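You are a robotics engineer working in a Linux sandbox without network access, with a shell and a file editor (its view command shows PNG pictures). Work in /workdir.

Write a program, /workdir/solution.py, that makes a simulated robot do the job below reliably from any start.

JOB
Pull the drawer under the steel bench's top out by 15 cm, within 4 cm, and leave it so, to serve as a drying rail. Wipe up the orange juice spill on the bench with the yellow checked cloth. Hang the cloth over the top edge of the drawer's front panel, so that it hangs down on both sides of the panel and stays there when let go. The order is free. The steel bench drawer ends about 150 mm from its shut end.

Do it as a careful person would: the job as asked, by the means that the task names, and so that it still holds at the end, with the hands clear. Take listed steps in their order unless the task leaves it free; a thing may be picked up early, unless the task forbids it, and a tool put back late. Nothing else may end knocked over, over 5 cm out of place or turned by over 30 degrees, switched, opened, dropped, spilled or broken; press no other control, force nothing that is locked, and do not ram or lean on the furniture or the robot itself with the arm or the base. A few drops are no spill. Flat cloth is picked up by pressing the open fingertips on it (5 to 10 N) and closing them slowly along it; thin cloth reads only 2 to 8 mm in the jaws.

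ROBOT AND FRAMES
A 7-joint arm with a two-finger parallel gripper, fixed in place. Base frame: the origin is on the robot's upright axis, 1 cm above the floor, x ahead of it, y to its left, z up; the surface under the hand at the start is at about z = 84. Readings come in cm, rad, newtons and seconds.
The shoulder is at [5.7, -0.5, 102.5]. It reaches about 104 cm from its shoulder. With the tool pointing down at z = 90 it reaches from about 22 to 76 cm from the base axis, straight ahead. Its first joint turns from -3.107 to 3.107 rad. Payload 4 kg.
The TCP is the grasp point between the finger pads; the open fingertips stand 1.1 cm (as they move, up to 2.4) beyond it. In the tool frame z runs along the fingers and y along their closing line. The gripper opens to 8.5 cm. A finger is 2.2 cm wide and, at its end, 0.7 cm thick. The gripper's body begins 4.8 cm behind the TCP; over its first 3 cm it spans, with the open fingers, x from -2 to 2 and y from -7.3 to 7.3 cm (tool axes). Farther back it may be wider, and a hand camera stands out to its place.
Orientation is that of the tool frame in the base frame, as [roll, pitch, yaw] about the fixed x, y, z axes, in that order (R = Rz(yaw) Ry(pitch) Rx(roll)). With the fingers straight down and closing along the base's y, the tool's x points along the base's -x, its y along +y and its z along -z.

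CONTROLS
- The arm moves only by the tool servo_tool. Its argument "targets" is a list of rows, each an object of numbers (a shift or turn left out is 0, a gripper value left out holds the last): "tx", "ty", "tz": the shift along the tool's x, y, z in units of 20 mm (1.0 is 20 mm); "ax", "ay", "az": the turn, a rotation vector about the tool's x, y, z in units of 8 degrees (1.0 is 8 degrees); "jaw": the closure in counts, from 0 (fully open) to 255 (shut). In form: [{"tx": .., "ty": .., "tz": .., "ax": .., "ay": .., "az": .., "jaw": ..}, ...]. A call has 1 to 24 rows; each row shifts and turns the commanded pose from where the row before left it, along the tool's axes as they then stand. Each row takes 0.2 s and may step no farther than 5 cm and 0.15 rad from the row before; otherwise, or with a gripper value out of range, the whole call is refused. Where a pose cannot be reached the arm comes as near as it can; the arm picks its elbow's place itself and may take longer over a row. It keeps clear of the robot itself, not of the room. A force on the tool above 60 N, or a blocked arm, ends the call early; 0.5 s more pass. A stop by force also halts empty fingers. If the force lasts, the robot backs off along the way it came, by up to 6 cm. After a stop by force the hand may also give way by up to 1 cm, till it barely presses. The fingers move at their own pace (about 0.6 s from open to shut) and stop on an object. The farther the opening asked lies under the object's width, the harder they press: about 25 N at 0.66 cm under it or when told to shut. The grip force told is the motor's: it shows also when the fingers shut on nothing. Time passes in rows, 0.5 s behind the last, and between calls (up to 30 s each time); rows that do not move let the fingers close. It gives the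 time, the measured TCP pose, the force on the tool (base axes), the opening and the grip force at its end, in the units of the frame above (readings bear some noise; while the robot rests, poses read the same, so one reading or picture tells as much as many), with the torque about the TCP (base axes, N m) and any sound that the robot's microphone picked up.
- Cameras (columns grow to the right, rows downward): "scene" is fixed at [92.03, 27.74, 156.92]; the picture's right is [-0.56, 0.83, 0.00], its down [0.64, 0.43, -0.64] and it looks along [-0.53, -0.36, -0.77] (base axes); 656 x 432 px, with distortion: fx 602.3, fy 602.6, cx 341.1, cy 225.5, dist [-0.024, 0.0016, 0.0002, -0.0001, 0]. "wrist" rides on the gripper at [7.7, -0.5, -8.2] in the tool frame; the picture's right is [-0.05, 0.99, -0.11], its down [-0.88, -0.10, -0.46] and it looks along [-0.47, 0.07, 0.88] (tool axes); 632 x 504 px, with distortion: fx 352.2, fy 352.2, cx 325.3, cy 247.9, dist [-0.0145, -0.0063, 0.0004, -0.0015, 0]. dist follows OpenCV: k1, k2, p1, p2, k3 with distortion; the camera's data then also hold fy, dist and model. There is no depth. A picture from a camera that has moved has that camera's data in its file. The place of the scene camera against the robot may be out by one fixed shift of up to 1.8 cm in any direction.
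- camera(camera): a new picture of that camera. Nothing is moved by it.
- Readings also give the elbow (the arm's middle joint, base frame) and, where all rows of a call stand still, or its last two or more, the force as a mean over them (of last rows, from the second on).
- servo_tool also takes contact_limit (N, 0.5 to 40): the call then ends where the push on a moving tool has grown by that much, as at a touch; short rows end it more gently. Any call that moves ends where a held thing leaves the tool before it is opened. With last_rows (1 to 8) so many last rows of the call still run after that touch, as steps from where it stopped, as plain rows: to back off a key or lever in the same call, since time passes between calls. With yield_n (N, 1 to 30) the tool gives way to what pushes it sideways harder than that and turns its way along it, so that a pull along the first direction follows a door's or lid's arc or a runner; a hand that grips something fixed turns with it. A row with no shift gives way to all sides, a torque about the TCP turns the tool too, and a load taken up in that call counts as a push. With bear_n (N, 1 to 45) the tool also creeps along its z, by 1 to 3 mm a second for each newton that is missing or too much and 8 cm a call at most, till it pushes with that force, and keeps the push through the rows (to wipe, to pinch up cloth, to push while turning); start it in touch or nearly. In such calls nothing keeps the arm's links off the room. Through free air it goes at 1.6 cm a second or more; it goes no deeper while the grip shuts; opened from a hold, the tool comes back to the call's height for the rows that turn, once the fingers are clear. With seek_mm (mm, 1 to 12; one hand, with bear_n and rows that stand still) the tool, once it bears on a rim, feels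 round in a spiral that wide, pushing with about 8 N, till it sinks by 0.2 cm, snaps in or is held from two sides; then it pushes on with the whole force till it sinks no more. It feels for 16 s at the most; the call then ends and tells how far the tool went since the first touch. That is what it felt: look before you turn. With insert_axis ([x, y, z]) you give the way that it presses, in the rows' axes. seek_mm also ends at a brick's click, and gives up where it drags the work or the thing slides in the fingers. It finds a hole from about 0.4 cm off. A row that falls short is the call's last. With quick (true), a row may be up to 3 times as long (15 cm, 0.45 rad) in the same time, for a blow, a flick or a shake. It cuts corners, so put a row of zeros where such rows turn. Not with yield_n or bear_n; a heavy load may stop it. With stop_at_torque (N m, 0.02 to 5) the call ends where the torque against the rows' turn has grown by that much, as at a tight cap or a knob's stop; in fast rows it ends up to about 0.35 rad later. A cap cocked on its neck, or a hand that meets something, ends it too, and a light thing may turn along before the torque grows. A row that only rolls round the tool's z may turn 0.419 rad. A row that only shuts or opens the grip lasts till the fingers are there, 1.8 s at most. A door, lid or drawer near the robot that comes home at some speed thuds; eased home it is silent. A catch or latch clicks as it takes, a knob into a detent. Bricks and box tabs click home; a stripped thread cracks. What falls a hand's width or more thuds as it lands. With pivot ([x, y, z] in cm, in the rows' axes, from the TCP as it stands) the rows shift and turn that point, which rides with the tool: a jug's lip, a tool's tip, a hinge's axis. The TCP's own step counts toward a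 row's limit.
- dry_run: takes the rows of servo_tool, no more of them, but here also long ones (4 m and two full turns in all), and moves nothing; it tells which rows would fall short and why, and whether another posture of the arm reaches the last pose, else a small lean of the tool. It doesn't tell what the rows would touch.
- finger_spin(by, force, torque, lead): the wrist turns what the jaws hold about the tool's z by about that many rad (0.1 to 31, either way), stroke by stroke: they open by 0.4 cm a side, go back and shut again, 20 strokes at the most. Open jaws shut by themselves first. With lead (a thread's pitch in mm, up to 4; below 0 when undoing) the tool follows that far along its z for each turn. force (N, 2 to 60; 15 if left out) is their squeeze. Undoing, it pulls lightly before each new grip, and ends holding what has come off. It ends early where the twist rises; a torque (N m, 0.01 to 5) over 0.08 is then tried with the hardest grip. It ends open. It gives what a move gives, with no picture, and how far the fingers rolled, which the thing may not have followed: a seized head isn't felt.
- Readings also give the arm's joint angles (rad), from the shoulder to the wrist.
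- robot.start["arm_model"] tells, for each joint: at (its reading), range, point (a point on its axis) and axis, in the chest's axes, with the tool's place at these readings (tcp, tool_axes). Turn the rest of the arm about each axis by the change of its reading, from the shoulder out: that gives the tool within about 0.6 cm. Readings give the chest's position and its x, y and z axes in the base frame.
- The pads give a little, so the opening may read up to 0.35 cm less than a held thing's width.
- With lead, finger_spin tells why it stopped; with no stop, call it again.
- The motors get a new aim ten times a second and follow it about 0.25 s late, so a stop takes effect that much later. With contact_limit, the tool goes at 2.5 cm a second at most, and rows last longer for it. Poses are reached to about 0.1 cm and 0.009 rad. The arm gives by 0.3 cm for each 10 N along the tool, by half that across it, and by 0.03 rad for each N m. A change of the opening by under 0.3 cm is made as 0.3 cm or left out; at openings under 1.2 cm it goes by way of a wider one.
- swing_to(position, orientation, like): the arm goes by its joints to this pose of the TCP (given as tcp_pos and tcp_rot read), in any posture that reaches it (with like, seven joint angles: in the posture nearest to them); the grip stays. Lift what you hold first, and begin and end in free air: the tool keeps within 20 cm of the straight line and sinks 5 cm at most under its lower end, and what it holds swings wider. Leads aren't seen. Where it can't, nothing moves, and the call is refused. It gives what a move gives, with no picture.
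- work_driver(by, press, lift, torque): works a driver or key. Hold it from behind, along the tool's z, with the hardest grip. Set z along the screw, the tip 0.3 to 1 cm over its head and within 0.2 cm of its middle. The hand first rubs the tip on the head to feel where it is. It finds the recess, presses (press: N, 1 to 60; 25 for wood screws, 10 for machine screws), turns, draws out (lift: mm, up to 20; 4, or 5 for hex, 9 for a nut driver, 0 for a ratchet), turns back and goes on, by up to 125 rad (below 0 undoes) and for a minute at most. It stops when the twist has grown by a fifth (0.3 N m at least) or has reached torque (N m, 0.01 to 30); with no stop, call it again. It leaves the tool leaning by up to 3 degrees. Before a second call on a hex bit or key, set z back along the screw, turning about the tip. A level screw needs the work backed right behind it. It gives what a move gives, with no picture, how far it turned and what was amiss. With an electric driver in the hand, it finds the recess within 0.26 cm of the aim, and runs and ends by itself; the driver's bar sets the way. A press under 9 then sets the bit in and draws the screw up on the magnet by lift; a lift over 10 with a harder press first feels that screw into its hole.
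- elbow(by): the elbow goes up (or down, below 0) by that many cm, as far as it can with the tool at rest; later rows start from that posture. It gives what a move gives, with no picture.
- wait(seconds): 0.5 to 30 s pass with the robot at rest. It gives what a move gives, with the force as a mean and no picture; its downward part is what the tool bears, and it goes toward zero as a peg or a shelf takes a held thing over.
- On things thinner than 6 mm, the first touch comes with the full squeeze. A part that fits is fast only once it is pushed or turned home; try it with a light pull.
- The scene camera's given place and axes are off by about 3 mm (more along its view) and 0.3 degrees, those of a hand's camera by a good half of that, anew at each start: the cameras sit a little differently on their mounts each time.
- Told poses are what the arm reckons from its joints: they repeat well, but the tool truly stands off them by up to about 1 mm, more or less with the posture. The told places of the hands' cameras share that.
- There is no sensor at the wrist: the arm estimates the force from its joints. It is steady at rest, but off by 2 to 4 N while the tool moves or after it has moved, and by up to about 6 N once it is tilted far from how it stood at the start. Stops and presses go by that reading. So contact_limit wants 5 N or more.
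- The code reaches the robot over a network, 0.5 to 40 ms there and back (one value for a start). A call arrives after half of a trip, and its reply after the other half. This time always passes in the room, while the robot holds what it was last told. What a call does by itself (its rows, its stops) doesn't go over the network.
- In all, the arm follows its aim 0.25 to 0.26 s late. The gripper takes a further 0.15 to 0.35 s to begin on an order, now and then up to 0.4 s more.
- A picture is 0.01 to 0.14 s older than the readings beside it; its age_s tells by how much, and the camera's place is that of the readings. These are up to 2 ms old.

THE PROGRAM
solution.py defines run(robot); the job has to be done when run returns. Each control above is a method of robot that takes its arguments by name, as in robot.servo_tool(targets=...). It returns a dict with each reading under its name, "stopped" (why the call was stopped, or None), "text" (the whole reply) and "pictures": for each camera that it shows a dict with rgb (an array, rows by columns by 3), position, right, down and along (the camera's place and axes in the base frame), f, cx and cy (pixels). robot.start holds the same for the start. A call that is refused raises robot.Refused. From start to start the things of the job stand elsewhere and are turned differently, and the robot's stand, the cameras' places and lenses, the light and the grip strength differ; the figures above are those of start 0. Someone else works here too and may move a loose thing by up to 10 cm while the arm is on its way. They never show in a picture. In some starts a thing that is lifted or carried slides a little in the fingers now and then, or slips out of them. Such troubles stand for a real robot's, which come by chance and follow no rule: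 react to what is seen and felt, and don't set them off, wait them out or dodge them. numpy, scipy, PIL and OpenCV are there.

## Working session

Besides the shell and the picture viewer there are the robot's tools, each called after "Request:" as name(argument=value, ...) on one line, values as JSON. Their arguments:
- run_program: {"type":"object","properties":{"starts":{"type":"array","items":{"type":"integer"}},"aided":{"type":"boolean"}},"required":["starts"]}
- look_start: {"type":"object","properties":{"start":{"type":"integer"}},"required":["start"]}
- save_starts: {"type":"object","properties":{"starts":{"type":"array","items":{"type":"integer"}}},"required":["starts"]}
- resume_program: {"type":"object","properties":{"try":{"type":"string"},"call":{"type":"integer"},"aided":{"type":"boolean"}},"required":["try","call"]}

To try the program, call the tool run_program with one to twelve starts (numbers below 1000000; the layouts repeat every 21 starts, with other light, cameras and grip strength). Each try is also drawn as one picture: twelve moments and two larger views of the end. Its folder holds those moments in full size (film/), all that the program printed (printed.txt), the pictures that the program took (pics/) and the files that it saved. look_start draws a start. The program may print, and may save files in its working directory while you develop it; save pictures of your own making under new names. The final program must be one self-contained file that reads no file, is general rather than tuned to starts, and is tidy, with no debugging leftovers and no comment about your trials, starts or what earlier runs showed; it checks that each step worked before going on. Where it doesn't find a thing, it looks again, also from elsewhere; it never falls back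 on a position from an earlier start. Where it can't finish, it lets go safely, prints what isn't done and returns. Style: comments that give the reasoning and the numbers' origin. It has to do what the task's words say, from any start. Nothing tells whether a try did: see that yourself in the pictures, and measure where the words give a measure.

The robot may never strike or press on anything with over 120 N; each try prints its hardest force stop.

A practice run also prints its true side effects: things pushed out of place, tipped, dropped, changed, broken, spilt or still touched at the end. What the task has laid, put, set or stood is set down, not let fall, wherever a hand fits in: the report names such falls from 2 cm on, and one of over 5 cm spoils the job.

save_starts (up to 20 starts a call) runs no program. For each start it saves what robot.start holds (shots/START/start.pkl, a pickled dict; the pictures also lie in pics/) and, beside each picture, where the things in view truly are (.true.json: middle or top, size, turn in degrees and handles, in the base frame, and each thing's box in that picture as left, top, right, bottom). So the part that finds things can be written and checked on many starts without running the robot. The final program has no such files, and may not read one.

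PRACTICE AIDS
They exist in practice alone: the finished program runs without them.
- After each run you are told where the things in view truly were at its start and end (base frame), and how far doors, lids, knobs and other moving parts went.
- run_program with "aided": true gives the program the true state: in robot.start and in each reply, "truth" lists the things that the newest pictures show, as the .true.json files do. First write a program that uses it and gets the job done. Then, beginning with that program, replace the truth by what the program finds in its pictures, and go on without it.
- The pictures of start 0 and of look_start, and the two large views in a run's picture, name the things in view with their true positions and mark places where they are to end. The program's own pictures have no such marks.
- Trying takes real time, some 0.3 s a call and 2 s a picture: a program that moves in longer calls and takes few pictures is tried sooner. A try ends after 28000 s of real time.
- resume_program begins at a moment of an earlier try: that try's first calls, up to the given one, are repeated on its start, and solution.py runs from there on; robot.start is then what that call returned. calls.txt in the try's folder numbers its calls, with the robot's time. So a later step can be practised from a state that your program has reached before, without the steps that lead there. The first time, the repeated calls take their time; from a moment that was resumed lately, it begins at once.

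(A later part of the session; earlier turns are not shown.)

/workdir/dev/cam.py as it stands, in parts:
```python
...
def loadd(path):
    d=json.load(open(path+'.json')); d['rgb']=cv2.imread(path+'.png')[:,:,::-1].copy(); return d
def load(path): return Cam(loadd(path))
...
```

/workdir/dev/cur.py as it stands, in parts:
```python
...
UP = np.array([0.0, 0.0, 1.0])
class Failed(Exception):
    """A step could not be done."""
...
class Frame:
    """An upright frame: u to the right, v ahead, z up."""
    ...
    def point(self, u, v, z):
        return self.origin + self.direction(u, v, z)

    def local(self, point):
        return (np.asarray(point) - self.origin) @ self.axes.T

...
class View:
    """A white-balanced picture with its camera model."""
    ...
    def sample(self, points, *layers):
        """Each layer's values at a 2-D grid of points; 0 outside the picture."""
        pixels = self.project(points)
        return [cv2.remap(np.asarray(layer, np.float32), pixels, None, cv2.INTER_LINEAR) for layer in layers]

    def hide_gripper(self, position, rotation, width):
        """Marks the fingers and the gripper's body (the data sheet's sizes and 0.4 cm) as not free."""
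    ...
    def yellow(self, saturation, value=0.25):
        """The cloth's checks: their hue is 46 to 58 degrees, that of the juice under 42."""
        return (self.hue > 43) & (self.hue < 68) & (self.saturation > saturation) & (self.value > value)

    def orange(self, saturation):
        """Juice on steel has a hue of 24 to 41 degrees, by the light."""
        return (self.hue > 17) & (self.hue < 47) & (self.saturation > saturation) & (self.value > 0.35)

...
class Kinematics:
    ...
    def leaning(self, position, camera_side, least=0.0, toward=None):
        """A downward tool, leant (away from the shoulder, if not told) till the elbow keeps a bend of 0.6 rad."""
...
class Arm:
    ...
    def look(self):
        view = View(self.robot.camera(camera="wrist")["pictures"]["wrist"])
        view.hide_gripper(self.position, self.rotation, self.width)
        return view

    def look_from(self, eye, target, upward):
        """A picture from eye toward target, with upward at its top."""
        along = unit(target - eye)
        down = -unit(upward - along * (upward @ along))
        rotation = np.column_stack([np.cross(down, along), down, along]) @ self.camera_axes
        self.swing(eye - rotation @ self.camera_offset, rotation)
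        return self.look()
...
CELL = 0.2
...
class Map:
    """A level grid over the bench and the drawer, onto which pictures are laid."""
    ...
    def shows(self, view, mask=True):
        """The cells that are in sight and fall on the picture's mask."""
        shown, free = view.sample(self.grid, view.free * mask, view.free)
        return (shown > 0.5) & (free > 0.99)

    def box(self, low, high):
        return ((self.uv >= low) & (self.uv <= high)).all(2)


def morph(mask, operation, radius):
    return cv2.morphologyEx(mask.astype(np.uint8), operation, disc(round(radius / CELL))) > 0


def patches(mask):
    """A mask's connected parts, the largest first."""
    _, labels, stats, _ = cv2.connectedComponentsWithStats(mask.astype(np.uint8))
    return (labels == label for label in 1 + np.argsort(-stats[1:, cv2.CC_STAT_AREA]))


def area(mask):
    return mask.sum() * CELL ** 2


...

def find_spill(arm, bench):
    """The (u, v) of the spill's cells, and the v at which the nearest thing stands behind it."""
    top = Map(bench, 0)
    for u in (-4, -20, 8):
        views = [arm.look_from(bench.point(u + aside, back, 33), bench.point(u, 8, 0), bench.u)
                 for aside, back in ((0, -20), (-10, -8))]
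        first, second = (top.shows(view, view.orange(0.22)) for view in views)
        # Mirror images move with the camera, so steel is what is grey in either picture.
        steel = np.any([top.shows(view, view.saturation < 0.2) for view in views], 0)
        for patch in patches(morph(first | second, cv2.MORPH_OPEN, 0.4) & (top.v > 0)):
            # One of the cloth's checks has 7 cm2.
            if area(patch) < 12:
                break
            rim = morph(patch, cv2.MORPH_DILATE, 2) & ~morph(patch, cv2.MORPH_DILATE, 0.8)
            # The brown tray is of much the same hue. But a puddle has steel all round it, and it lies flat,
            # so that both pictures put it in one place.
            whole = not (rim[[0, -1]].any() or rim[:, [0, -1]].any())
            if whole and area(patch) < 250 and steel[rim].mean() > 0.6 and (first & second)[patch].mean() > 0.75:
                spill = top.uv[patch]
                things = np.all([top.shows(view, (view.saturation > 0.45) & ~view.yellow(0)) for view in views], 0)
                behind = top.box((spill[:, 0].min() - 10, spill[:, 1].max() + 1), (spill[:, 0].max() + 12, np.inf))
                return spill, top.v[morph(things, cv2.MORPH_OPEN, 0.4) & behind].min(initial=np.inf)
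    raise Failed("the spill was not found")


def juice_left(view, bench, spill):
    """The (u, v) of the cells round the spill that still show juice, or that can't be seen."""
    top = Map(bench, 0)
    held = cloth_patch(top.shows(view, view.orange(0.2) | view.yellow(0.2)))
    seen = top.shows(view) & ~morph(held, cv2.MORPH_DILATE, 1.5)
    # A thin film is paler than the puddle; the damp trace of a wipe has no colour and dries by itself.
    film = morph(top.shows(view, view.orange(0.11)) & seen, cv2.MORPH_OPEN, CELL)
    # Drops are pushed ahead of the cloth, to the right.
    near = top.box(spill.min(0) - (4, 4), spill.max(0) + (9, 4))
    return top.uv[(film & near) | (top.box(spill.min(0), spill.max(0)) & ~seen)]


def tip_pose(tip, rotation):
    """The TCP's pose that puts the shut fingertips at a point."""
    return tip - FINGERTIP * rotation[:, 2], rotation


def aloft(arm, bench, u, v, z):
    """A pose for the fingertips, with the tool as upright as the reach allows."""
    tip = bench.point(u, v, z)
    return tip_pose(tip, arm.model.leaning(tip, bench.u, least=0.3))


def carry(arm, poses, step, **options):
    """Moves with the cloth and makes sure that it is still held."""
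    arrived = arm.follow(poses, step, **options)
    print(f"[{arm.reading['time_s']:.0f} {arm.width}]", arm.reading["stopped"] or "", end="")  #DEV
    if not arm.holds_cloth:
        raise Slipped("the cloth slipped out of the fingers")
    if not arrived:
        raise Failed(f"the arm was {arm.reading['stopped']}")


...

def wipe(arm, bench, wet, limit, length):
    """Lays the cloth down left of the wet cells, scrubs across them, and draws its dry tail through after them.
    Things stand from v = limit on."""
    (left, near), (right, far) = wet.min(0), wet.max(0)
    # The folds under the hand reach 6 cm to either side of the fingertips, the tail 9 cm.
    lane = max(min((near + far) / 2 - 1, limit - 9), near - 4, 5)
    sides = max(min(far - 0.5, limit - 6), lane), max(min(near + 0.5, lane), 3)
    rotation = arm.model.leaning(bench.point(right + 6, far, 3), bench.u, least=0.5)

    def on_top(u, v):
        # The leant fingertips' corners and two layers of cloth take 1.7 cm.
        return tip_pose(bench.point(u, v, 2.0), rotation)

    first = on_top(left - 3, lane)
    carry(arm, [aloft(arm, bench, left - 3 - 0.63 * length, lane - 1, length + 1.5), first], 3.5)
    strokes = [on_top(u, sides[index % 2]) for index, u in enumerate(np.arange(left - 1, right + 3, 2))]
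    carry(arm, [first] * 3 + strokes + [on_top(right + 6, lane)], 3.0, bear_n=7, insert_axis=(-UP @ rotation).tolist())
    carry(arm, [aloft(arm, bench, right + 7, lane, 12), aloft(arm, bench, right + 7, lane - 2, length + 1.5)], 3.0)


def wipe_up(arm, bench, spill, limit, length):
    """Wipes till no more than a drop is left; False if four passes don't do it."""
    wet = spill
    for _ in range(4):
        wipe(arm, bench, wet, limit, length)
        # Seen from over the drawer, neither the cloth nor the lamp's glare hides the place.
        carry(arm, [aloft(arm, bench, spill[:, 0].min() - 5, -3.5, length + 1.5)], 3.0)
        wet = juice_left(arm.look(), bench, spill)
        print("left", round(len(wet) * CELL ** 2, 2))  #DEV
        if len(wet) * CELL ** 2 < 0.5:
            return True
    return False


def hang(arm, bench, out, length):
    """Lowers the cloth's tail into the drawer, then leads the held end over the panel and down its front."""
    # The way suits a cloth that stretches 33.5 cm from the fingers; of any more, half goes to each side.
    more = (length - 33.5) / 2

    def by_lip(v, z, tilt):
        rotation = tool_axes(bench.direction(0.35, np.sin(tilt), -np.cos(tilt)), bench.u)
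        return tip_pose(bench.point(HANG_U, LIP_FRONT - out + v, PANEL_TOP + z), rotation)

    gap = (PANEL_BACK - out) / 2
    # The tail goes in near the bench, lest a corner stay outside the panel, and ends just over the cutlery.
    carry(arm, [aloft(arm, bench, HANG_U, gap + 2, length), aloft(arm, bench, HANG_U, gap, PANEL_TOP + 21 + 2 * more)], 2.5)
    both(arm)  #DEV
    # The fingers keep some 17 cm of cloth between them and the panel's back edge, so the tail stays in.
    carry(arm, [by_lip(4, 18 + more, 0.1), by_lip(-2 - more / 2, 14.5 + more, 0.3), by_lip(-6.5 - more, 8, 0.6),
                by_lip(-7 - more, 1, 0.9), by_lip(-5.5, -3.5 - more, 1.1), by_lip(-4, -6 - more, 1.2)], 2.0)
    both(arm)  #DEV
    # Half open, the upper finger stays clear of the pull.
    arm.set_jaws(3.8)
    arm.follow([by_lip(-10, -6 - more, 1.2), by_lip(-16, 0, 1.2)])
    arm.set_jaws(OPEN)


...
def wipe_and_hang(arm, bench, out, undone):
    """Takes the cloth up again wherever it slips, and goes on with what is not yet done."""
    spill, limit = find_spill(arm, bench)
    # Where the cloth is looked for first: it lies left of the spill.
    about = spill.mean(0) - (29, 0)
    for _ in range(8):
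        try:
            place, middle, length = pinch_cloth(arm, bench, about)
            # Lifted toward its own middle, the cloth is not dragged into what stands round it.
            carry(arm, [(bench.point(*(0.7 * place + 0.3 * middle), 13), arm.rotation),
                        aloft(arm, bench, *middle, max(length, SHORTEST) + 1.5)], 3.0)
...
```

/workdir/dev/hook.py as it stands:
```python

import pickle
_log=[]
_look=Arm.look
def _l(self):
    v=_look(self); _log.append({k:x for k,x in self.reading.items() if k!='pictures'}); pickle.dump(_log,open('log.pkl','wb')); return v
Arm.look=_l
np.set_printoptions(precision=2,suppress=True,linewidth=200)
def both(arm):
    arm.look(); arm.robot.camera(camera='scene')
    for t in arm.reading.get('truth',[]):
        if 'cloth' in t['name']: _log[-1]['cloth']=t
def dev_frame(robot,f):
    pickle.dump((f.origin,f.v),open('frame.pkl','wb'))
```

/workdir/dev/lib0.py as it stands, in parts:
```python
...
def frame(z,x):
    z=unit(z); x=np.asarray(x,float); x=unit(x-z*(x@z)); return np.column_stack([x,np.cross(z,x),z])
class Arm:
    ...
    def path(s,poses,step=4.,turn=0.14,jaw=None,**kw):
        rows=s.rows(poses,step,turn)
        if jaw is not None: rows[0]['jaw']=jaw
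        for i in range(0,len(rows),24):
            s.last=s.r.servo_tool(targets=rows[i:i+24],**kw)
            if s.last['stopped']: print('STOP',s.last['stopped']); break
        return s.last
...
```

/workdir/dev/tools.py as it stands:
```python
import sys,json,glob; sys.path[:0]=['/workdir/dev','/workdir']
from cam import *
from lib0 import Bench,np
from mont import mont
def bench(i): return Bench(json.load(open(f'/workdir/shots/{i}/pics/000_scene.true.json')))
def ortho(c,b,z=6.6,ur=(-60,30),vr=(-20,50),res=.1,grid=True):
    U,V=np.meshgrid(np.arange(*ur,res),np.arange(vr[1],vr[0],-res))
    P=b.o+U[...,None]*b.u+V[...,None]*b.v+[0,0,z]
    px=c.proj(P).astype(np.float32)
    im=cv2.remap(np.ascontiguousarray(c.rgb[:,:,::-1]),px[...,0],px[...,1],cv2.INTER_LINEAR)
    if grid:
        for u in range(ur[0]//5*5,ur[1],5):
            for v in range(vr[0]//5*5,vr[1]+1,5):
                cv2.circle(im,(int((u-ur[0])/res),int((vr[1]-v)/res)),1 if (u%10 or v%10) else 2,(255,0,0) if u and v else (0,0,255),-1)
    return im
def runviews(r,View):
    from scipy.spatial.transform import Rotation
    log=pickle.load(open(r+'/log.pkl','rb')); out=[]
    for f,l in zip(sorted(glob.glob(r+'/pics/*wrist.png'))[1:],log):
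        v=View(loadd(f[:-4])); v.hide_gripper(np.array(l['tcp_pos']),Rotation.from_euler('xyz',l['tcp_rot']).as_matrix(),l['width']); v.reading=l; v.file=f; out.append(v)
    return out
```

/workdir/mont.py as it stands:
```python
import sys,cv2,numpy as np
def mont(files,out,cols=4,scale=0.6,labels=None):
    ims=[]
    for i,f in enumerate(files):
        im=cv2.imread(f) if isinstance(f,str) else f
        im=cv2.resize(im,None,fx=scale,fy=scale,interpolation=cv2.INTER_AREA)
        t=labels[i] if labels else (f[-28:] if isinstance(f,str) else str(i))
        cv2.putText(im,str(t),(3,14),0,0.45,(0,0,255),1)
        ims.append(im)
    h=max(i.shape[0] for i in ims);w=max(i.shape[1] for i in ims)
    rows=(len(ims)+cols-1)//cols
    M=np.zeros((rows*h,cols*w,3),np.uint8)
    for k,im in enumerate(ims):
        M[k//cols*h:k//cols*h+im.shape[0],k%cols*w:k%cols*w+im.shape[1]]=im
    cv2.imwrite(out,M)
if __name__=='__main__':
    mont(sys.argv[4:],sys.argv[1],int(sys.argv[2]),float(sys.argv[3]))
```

View /workdir/m1.png

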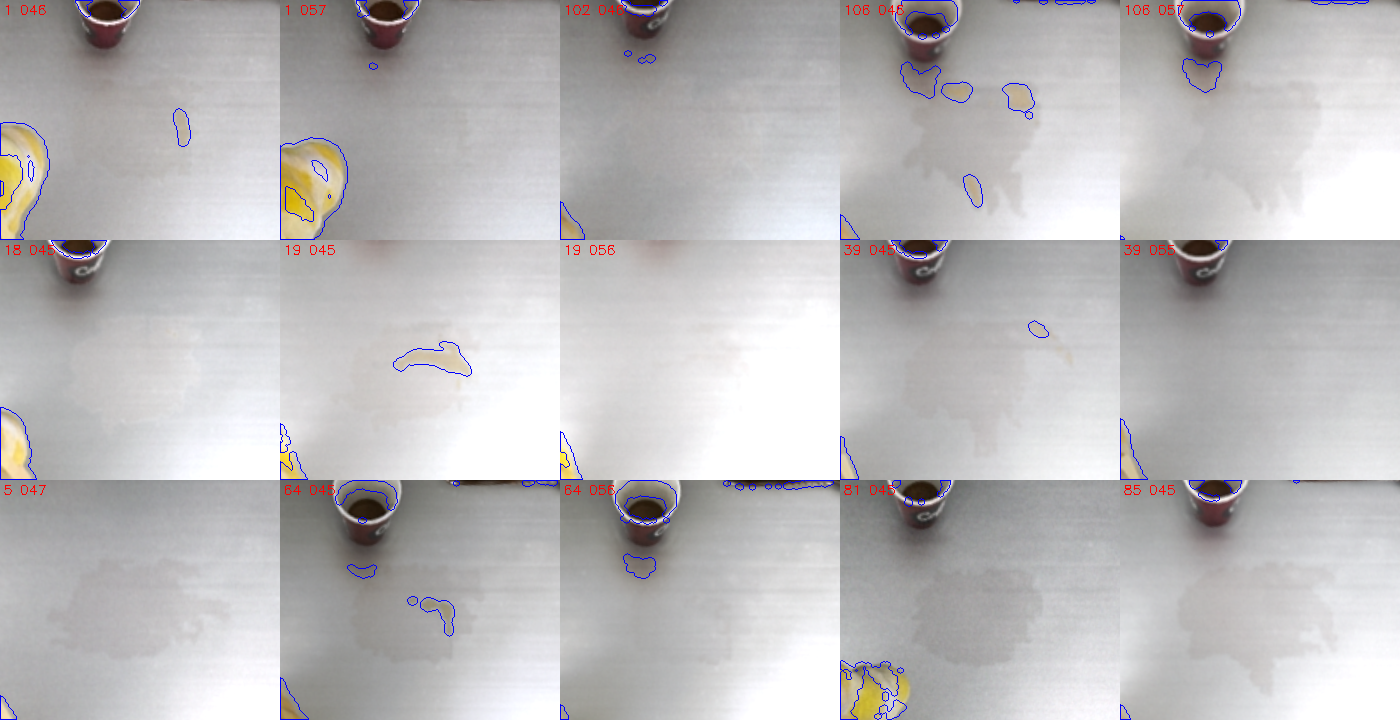

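```bash
cd /workdir && cat > dev/resid2.py <<'E'
import sys; sys.path.insert(0,'dev')
from tools import *
from cur import *
ims=[];L=[]
for run in sys.argv[1:]:
  for r in sorted(glob.glob(f'runs/{run}*')):
    s=int(r.split('start')[1]); T=Frame(*pickle.load(open(r+'/frame.pkl','rb')))
    F=[f for f in sorted(glob.glob(r+'/pics/*wrist.json')) if 'true' not in f]
    F=[f for f in F if np.linalg.norm(T.local(json.load(open(f))['position'])-(-7,-6,49))<5]
    for f in F:
        w=View(loadd(f[:-5]))
        g=T.point(np.arange(-14,14,.2)[None],np.arange(24,2,-.2)[:,None],0)
        R,G,B=w.sample(g,*cv2.GaussianBlur(w.rgb,(0,0),1).transpose(2,0,1))
        y=(G-B)/(G+.02)
        y2=y-np.maximum(R-G-(G-B),0)/(G+.02)*.5
        y2=y2-np.median(y2)
        im=(np.dstack([B,G,R])*1.2).clip(0,1)*255
        c=cv2.applyColorMap((y2/.12*255).clip(0,255).astype(np.uint8),cv2.COLORMAP_JET)
        ims.append(np.vstack([im.astype(np.uint8),c]));L.append(f'{s} {f[-14:-11]}')
mont(ims,'m1.png',12,1,L)
E
python3 dev/resid2.py 020 017 018 019_start64 019_start14
```

```text
(no output)
```

View /workdir/m1.png

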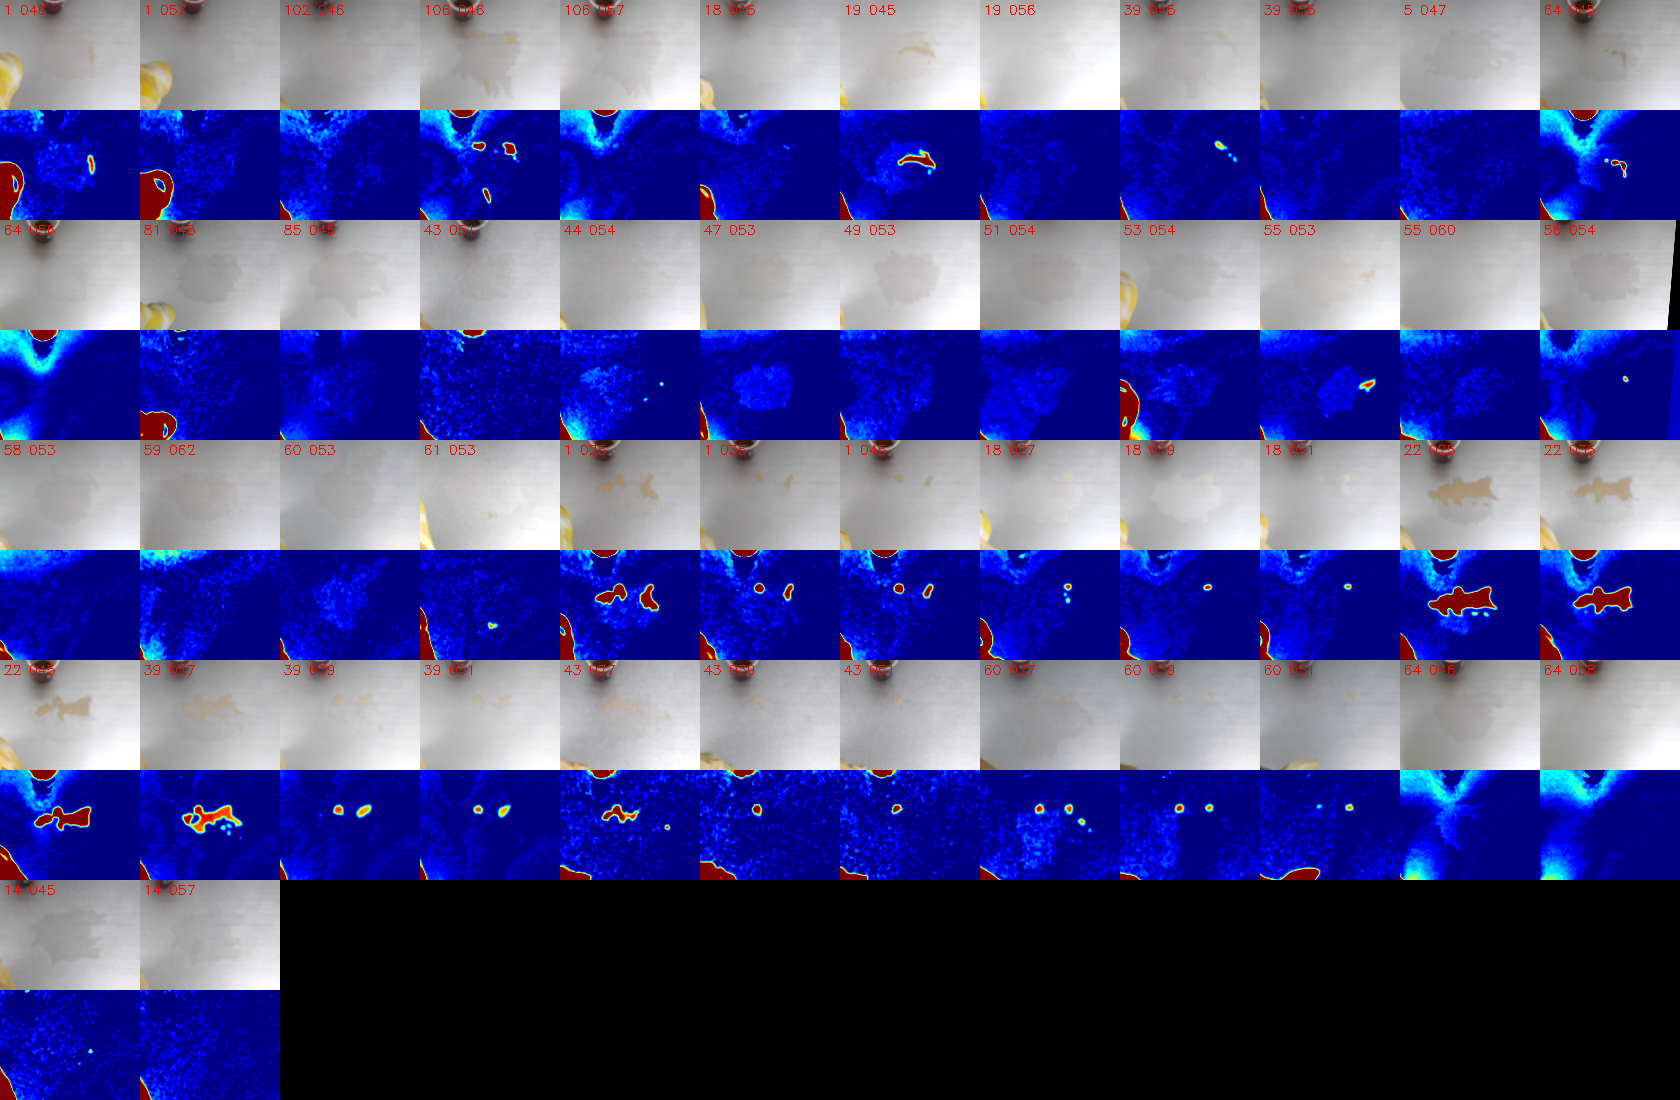

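```bash
cd /workdir && python3 - <<'E'
s=open('src/40_top.py').read()
a=s.index("def find_spill")
s=s[:a]+'''def find_spill(arm, bench):
    """The (u, v) of the spill's cells. It is looked for over the drawer, then to both sides."""
    top = Map(bench, 0)
    for u in (-4, -20, 8):
        views = [arm.look_from(bench.point(u + aside, back, 33), bench.point(u, 8, 0), bench.u)
                 for aside, back in ((0, -20), (-10, -8))]
        first, second = (top.shows(view, view.orange(0.22)) for view in views)
        # Mirror images move with the camera, so steel is what is grey in either picture.
        steel = np.any([top.shows(view, view.saturation < 0.2) for view in views], 0)
        for patch in patches(morph(first | second, cv2.MORPH_OPEN, 0.4) & (top.v > 0)):
            # One of the cloth's checks has 7 cm2.
            if area(patch) < 12:
                break
            rim = morph(patch, cv2.MORPH_DILATE, 2) & ~morph(patch, cv2.MORPH_DILATE, 0.8)
            # The brown tray is of much the same hue. But a puddle has steel all round it, and it lies flat,
            # so that both pictures put it in one place.
            whole = not (rim[[0, -1]].any() or rim[:, [0, -1]].any())
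            if whole and area(patch) < 250 and steel[rim].mean() > 0.6 and (first & second)[patch].mean() > 0.75:
                return top.uv[patch]
    raise Failed("the spill was not found")


def juice_left(view, bench, spill):
    """The (u, v) of the cells round the spill that still show juice, or that can't be seen."""
    top = Map(bench, 0)
    hidden = ~top.shows(view)
    # The held cloth is the colour that joins on to the fingers.
    coloured = morph(top.shows(view, view.orange(0.15) | view.yellow(0.15)) | hidden, cv2.MORPH_CLOSE, 1.2)
    seen = ~morph(ndimage.binary_propagation(hidden, mask=coloured), cv2.MORPH_DILATE, 1.5)
    # Drops are pushed ahead of the cloth, to the right and to the front.
    near = top.box(spill.min(0) - (3, 6), spill.max(0) + (9, 2.5))
    # A film of juice has more green than blue by 8 % of the steel's brightness. The red cup's mirror image
    # has 4 % at most, and the damp trace of a wipe, which dries by itself, 2 %.
    green, blue = view.sample(top.grid, view.rgb[..., 1], view.rgb[..., 2])
    tint = cv2.GaussianBlur(green - blue, (0, 0), 0.8) / np.median(green[near])
    film = tint - np.median(tint[near]) > 0.055
    return top.uv[(film & near & seen) | (top.box(spill.min(0), spill.max(0)) & ~seen)]
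'''
open('src/40_top.py','w').write(s)
E
cat src/*.py > dev/cur.py
cat > dev/t_left.py <<'E'
import sys; sys.path.insert(0,'dev')
from tools import *
import cur
src=open('dev/cur.py').read().replace("    film = tint","    global DBG; DBG=(tint-np.median(tint[near]))[near&seen]\n    film = tint")
exec(src)
spill=np.array([[-5.8,8.5],[4,16.5]])
for run in sys.argv[1:]:
  for r in sorted(glob.glob(f'runs/{run}*')):
    T=Frame(*pickle.load(open(r+'/frame.pkl','rb')))
    F=[f for f in sorted(glob.glob(r+'/pics/*wrist.json')) if 'true' not in f]
    F=[f for f in F if np.linalg.norm(T.local(json.load(open(f))['position'])-(-8,-6,49))<6]
    log=pickle.load(open(r+'/log.pkl','rb'))
    o=r[5:]
    for f in F:
        w=View(loadd(f[:-5]))
        l=min(log,key=lambda l:np.linalg.norm(np.array(l['tcp_pos'])+Rotation.from_euler('xyz',l['tcp_rot']).apply([7.7,-.5,-8.2])-w.position))
        w.hide_gripper(np.array(l['tcp_pos']),Rotation.from_euler('xyz',l['tcp_rot']).as_matrix(),l['width'])
        wet=juice_left(w,T,spill)
        o+=f' | {len(wet)*.04:.2f} max {DBG.max():.3f}'+(f' {wet.min(0).round()}{wet.max(0).round()}' if len(wet) else '')
    print(o)
E
python3 dev/t_left.py 017 018 019 020
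```

```text
017_start43 | 0.00 max 0.025
017_start44 | 0.20 max 0.068 [ 6. 13.][ 6. 13.]
017_start47 | 0.00 max 0.022
017_start49 | 0.00 max 0.020
017_start51 | 0.00 max 0.019
017_start53 | 0.00 max 0.032
017_start55 | 3.40 max 0.116 [ 6. 12.][ 9. 14.] | 0.00 max 0.023
017_start56 | 0.56 max 0.092 [ 3. 14.][ 3. 15.]
017_start58 | 0.00 max 0.017
017_start59 | 0.00 max 0.019
017_start60 | 0.00 max 0.020
017_start61 | 0.84 max 0.084 [-0.  9.][1. 9.]
018_start1 | 22.64 max 0.209 [-7. 12.][ 6. 17.] | 6.40 max 0.173 [-3. 14.][ 4. 17.] | 5.72 max 0.168 [-3. 15.][ 4. 17.]
018_start18 | 1.40 max 0.113 [ 3. 14.][ 4. 17.] | 1.24 max 0.119 [ 3. 16.][ 4. 17.] | 0.96 max 0.103 [ 3. 16.][ 4. 17.]
018_start22 | 44.44 max 0.182 [-8. 11.][ 5. 17.] | 34.72 max 0.166 [-7. 12.][ 4. 17.] | 27.72 max 0.165 [-7. 12.][ 4. 17.]
018_start39 | 25.28 max 0.113 [-5. 12.][ 6. 17.] | 5.84 max 0.089 [-3. 15.][ 4. 17.] | 4.44 max 0.088 [-3. 15.][ 4. 17.]
018_start43 | 11.40 max 0.147 [-6. 12.][ 8. 17.] | 2.88 max 0.131 [-4. 15.][-2. 17.] | 2.28 max 0.129 [-4. 16.][-2. 17.]
018_start60 | 4.20 max 0.108 [-3. 13.][ 7. 17.] | 2.92 max 0.106 [-3. 16.][ 4. 17.] | 1.12 max 0.093 [ 3. 16.][ 4. 17.]
019_start0 | 0.00 max 0.018
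019_start1 | 0.00 max 0.020
019_start14 | 0.20 max 0.067 [ 4. 12.][ 4. 12.] | 0.00 max 0.019
019_start18 | 0.00 max 0.014
019_start19 | 2.40 max 0.130 [ 0. 10.][ 5. 14.] | 0.00 max 0.020
019_start22 | 0.00 max 0.054
019_start39 | 0.00 max 0.019
019_start43 | 0.00 max 0.025
019_start5 | 0.00 max 0.021
019_start64 | 0.00 max 0.037 | 0.00 max 0.037
019_start81 | 0.00 max 0.023
019_start85 | 0.00 max 0.018
020_start1 | 2.80 max 0.102 [ 4. 12.][ 5. 15.] | 0.00 max 0.027
020_start102 | 0.00 max 0.030
020_start106 | 9.76 max 0.173 [-3.  6.][ 5. 17.] | 0.00 max 0.040
020_start18 | 0.00 max 0.026
020_start19 | 10.36 max 0.130 [-2. 13.][ 5. 16.] | 0.00 max 0.017
020_start39 | 1.40 max 0.085 [ 5. 16.][ 7. 18.] | 0.00 max 0.017
020_start5 | 0.00 max 0.018
020_start64 | 3.76 max 0.147 [-1. 11.][ 3. 14.] | 0.00 max 0.040
020_start81 | 0.00 max 0.023
020_start85 | 0.00 max 0.017
```

```bash
cd /workdir && python3 - <<'E'
s=open('src/50_cloth.py').read()
a=s.index("def wipe(arm"); z=s.index("def hang(arm")
s=s[:a]+'''def wipe(arm, bench, wet, length):
    """Presses the cloth down before the wet cells and leads it round behind them, so that it sweeps them all.
    Its tail hangs over the bench's edge meanwhile: that weight keeps the folds off the things behind the spill."""
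    (left, near), (right, far) = wet.min(0), wet.max(0)
    rotation = arm.model.leaning(bench.point(right + 6, far, 3), bench.u, least=0.5)

    def on_top(u, v):
        # The leant fingertips' corners and two layers of cloth take 1.7 cm.
        return tip_pose(bench.point(u, max(v, 4), 2.0), rotation)

    # Coming down at 45 degrees from over the drawer, the hand leaves all of the cloth behind it.
    first = on_top(left - 1, near + 1)
    carry(arm, [aloft(arm, bench, left - 13, -3, length + 1.5), aloft(arm, bench, left - 11, -2, length - 14), first], 3.0)
    sweep = [on_top(left, max(far - 2.5, near + 1)), on_top(left + 3, far + 0.5), on_top(right + 3, far + 1),
             on_top(right + 6, far - 2), on_top(right + 6, near)]
    carry(arm, [first] * 3 + sweep, 1.5, bear_n=7, insert_axis=(-UP @ rotation).tolist())
    carry(arm, [aloft(arm, bench, right + 7, near, 12), aloft(arm, bench, right + 5, near, length + 1.5)], 3.0)


def wipe_up(arm, bench, spill, length):
    """Wipes till no juice shows, five times at most. False if more than a few drops are left then."""
    wet = spill
    for _ in range(5):
        # The sweep takes in what was pushed aside, but goes no more than 1 cm farther back for it.
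        wipe(arm, bench, np.minimum(np.vstack([spill, wet]), spill.max(0) + (4, 1)), length)
        # Seen from over the drawer, neither the cloth nor the lamp's glare hides the place.
        carry(arm, [aloft(arm, bench, spill[:, 0].min() - 7, -3.5, length + 1.5)], 3.0)
        wet = juice_left(arm.look(), bench, spill)
        print("left", round(len(wet) * CELL ** 2, 2))  #DEV
        if len(wet) * CELL ** 2 < 0.15:
            break
    return len(wet) * CELL ** 2 < 2


'''+s[z:]
s=s.replace('''    print(f"[{arm.reading['time_s']:.0f} {arm.width}]", arm.reading["stopped"] or "", end="")  #DEV''','''    print(arm.width, arm.reading["stopped"] or "", end="")  #DEV''')
open('src/50_cloth.py','w').write(s)
s=open('src/60_main.py').read()
s=s.replace("spill, limit = find","spill = find").replace("spill, limit, length","spill, length")
open('src/60_main.py','w').write(s)
E
cat src/*.py > dev/cur.py; cat src/*.py dev/hook.py > solution.py; python3 -m pyflakes solution.py 2>/dev/null; python3 -c "import solution"
```

```text
(no output)
```

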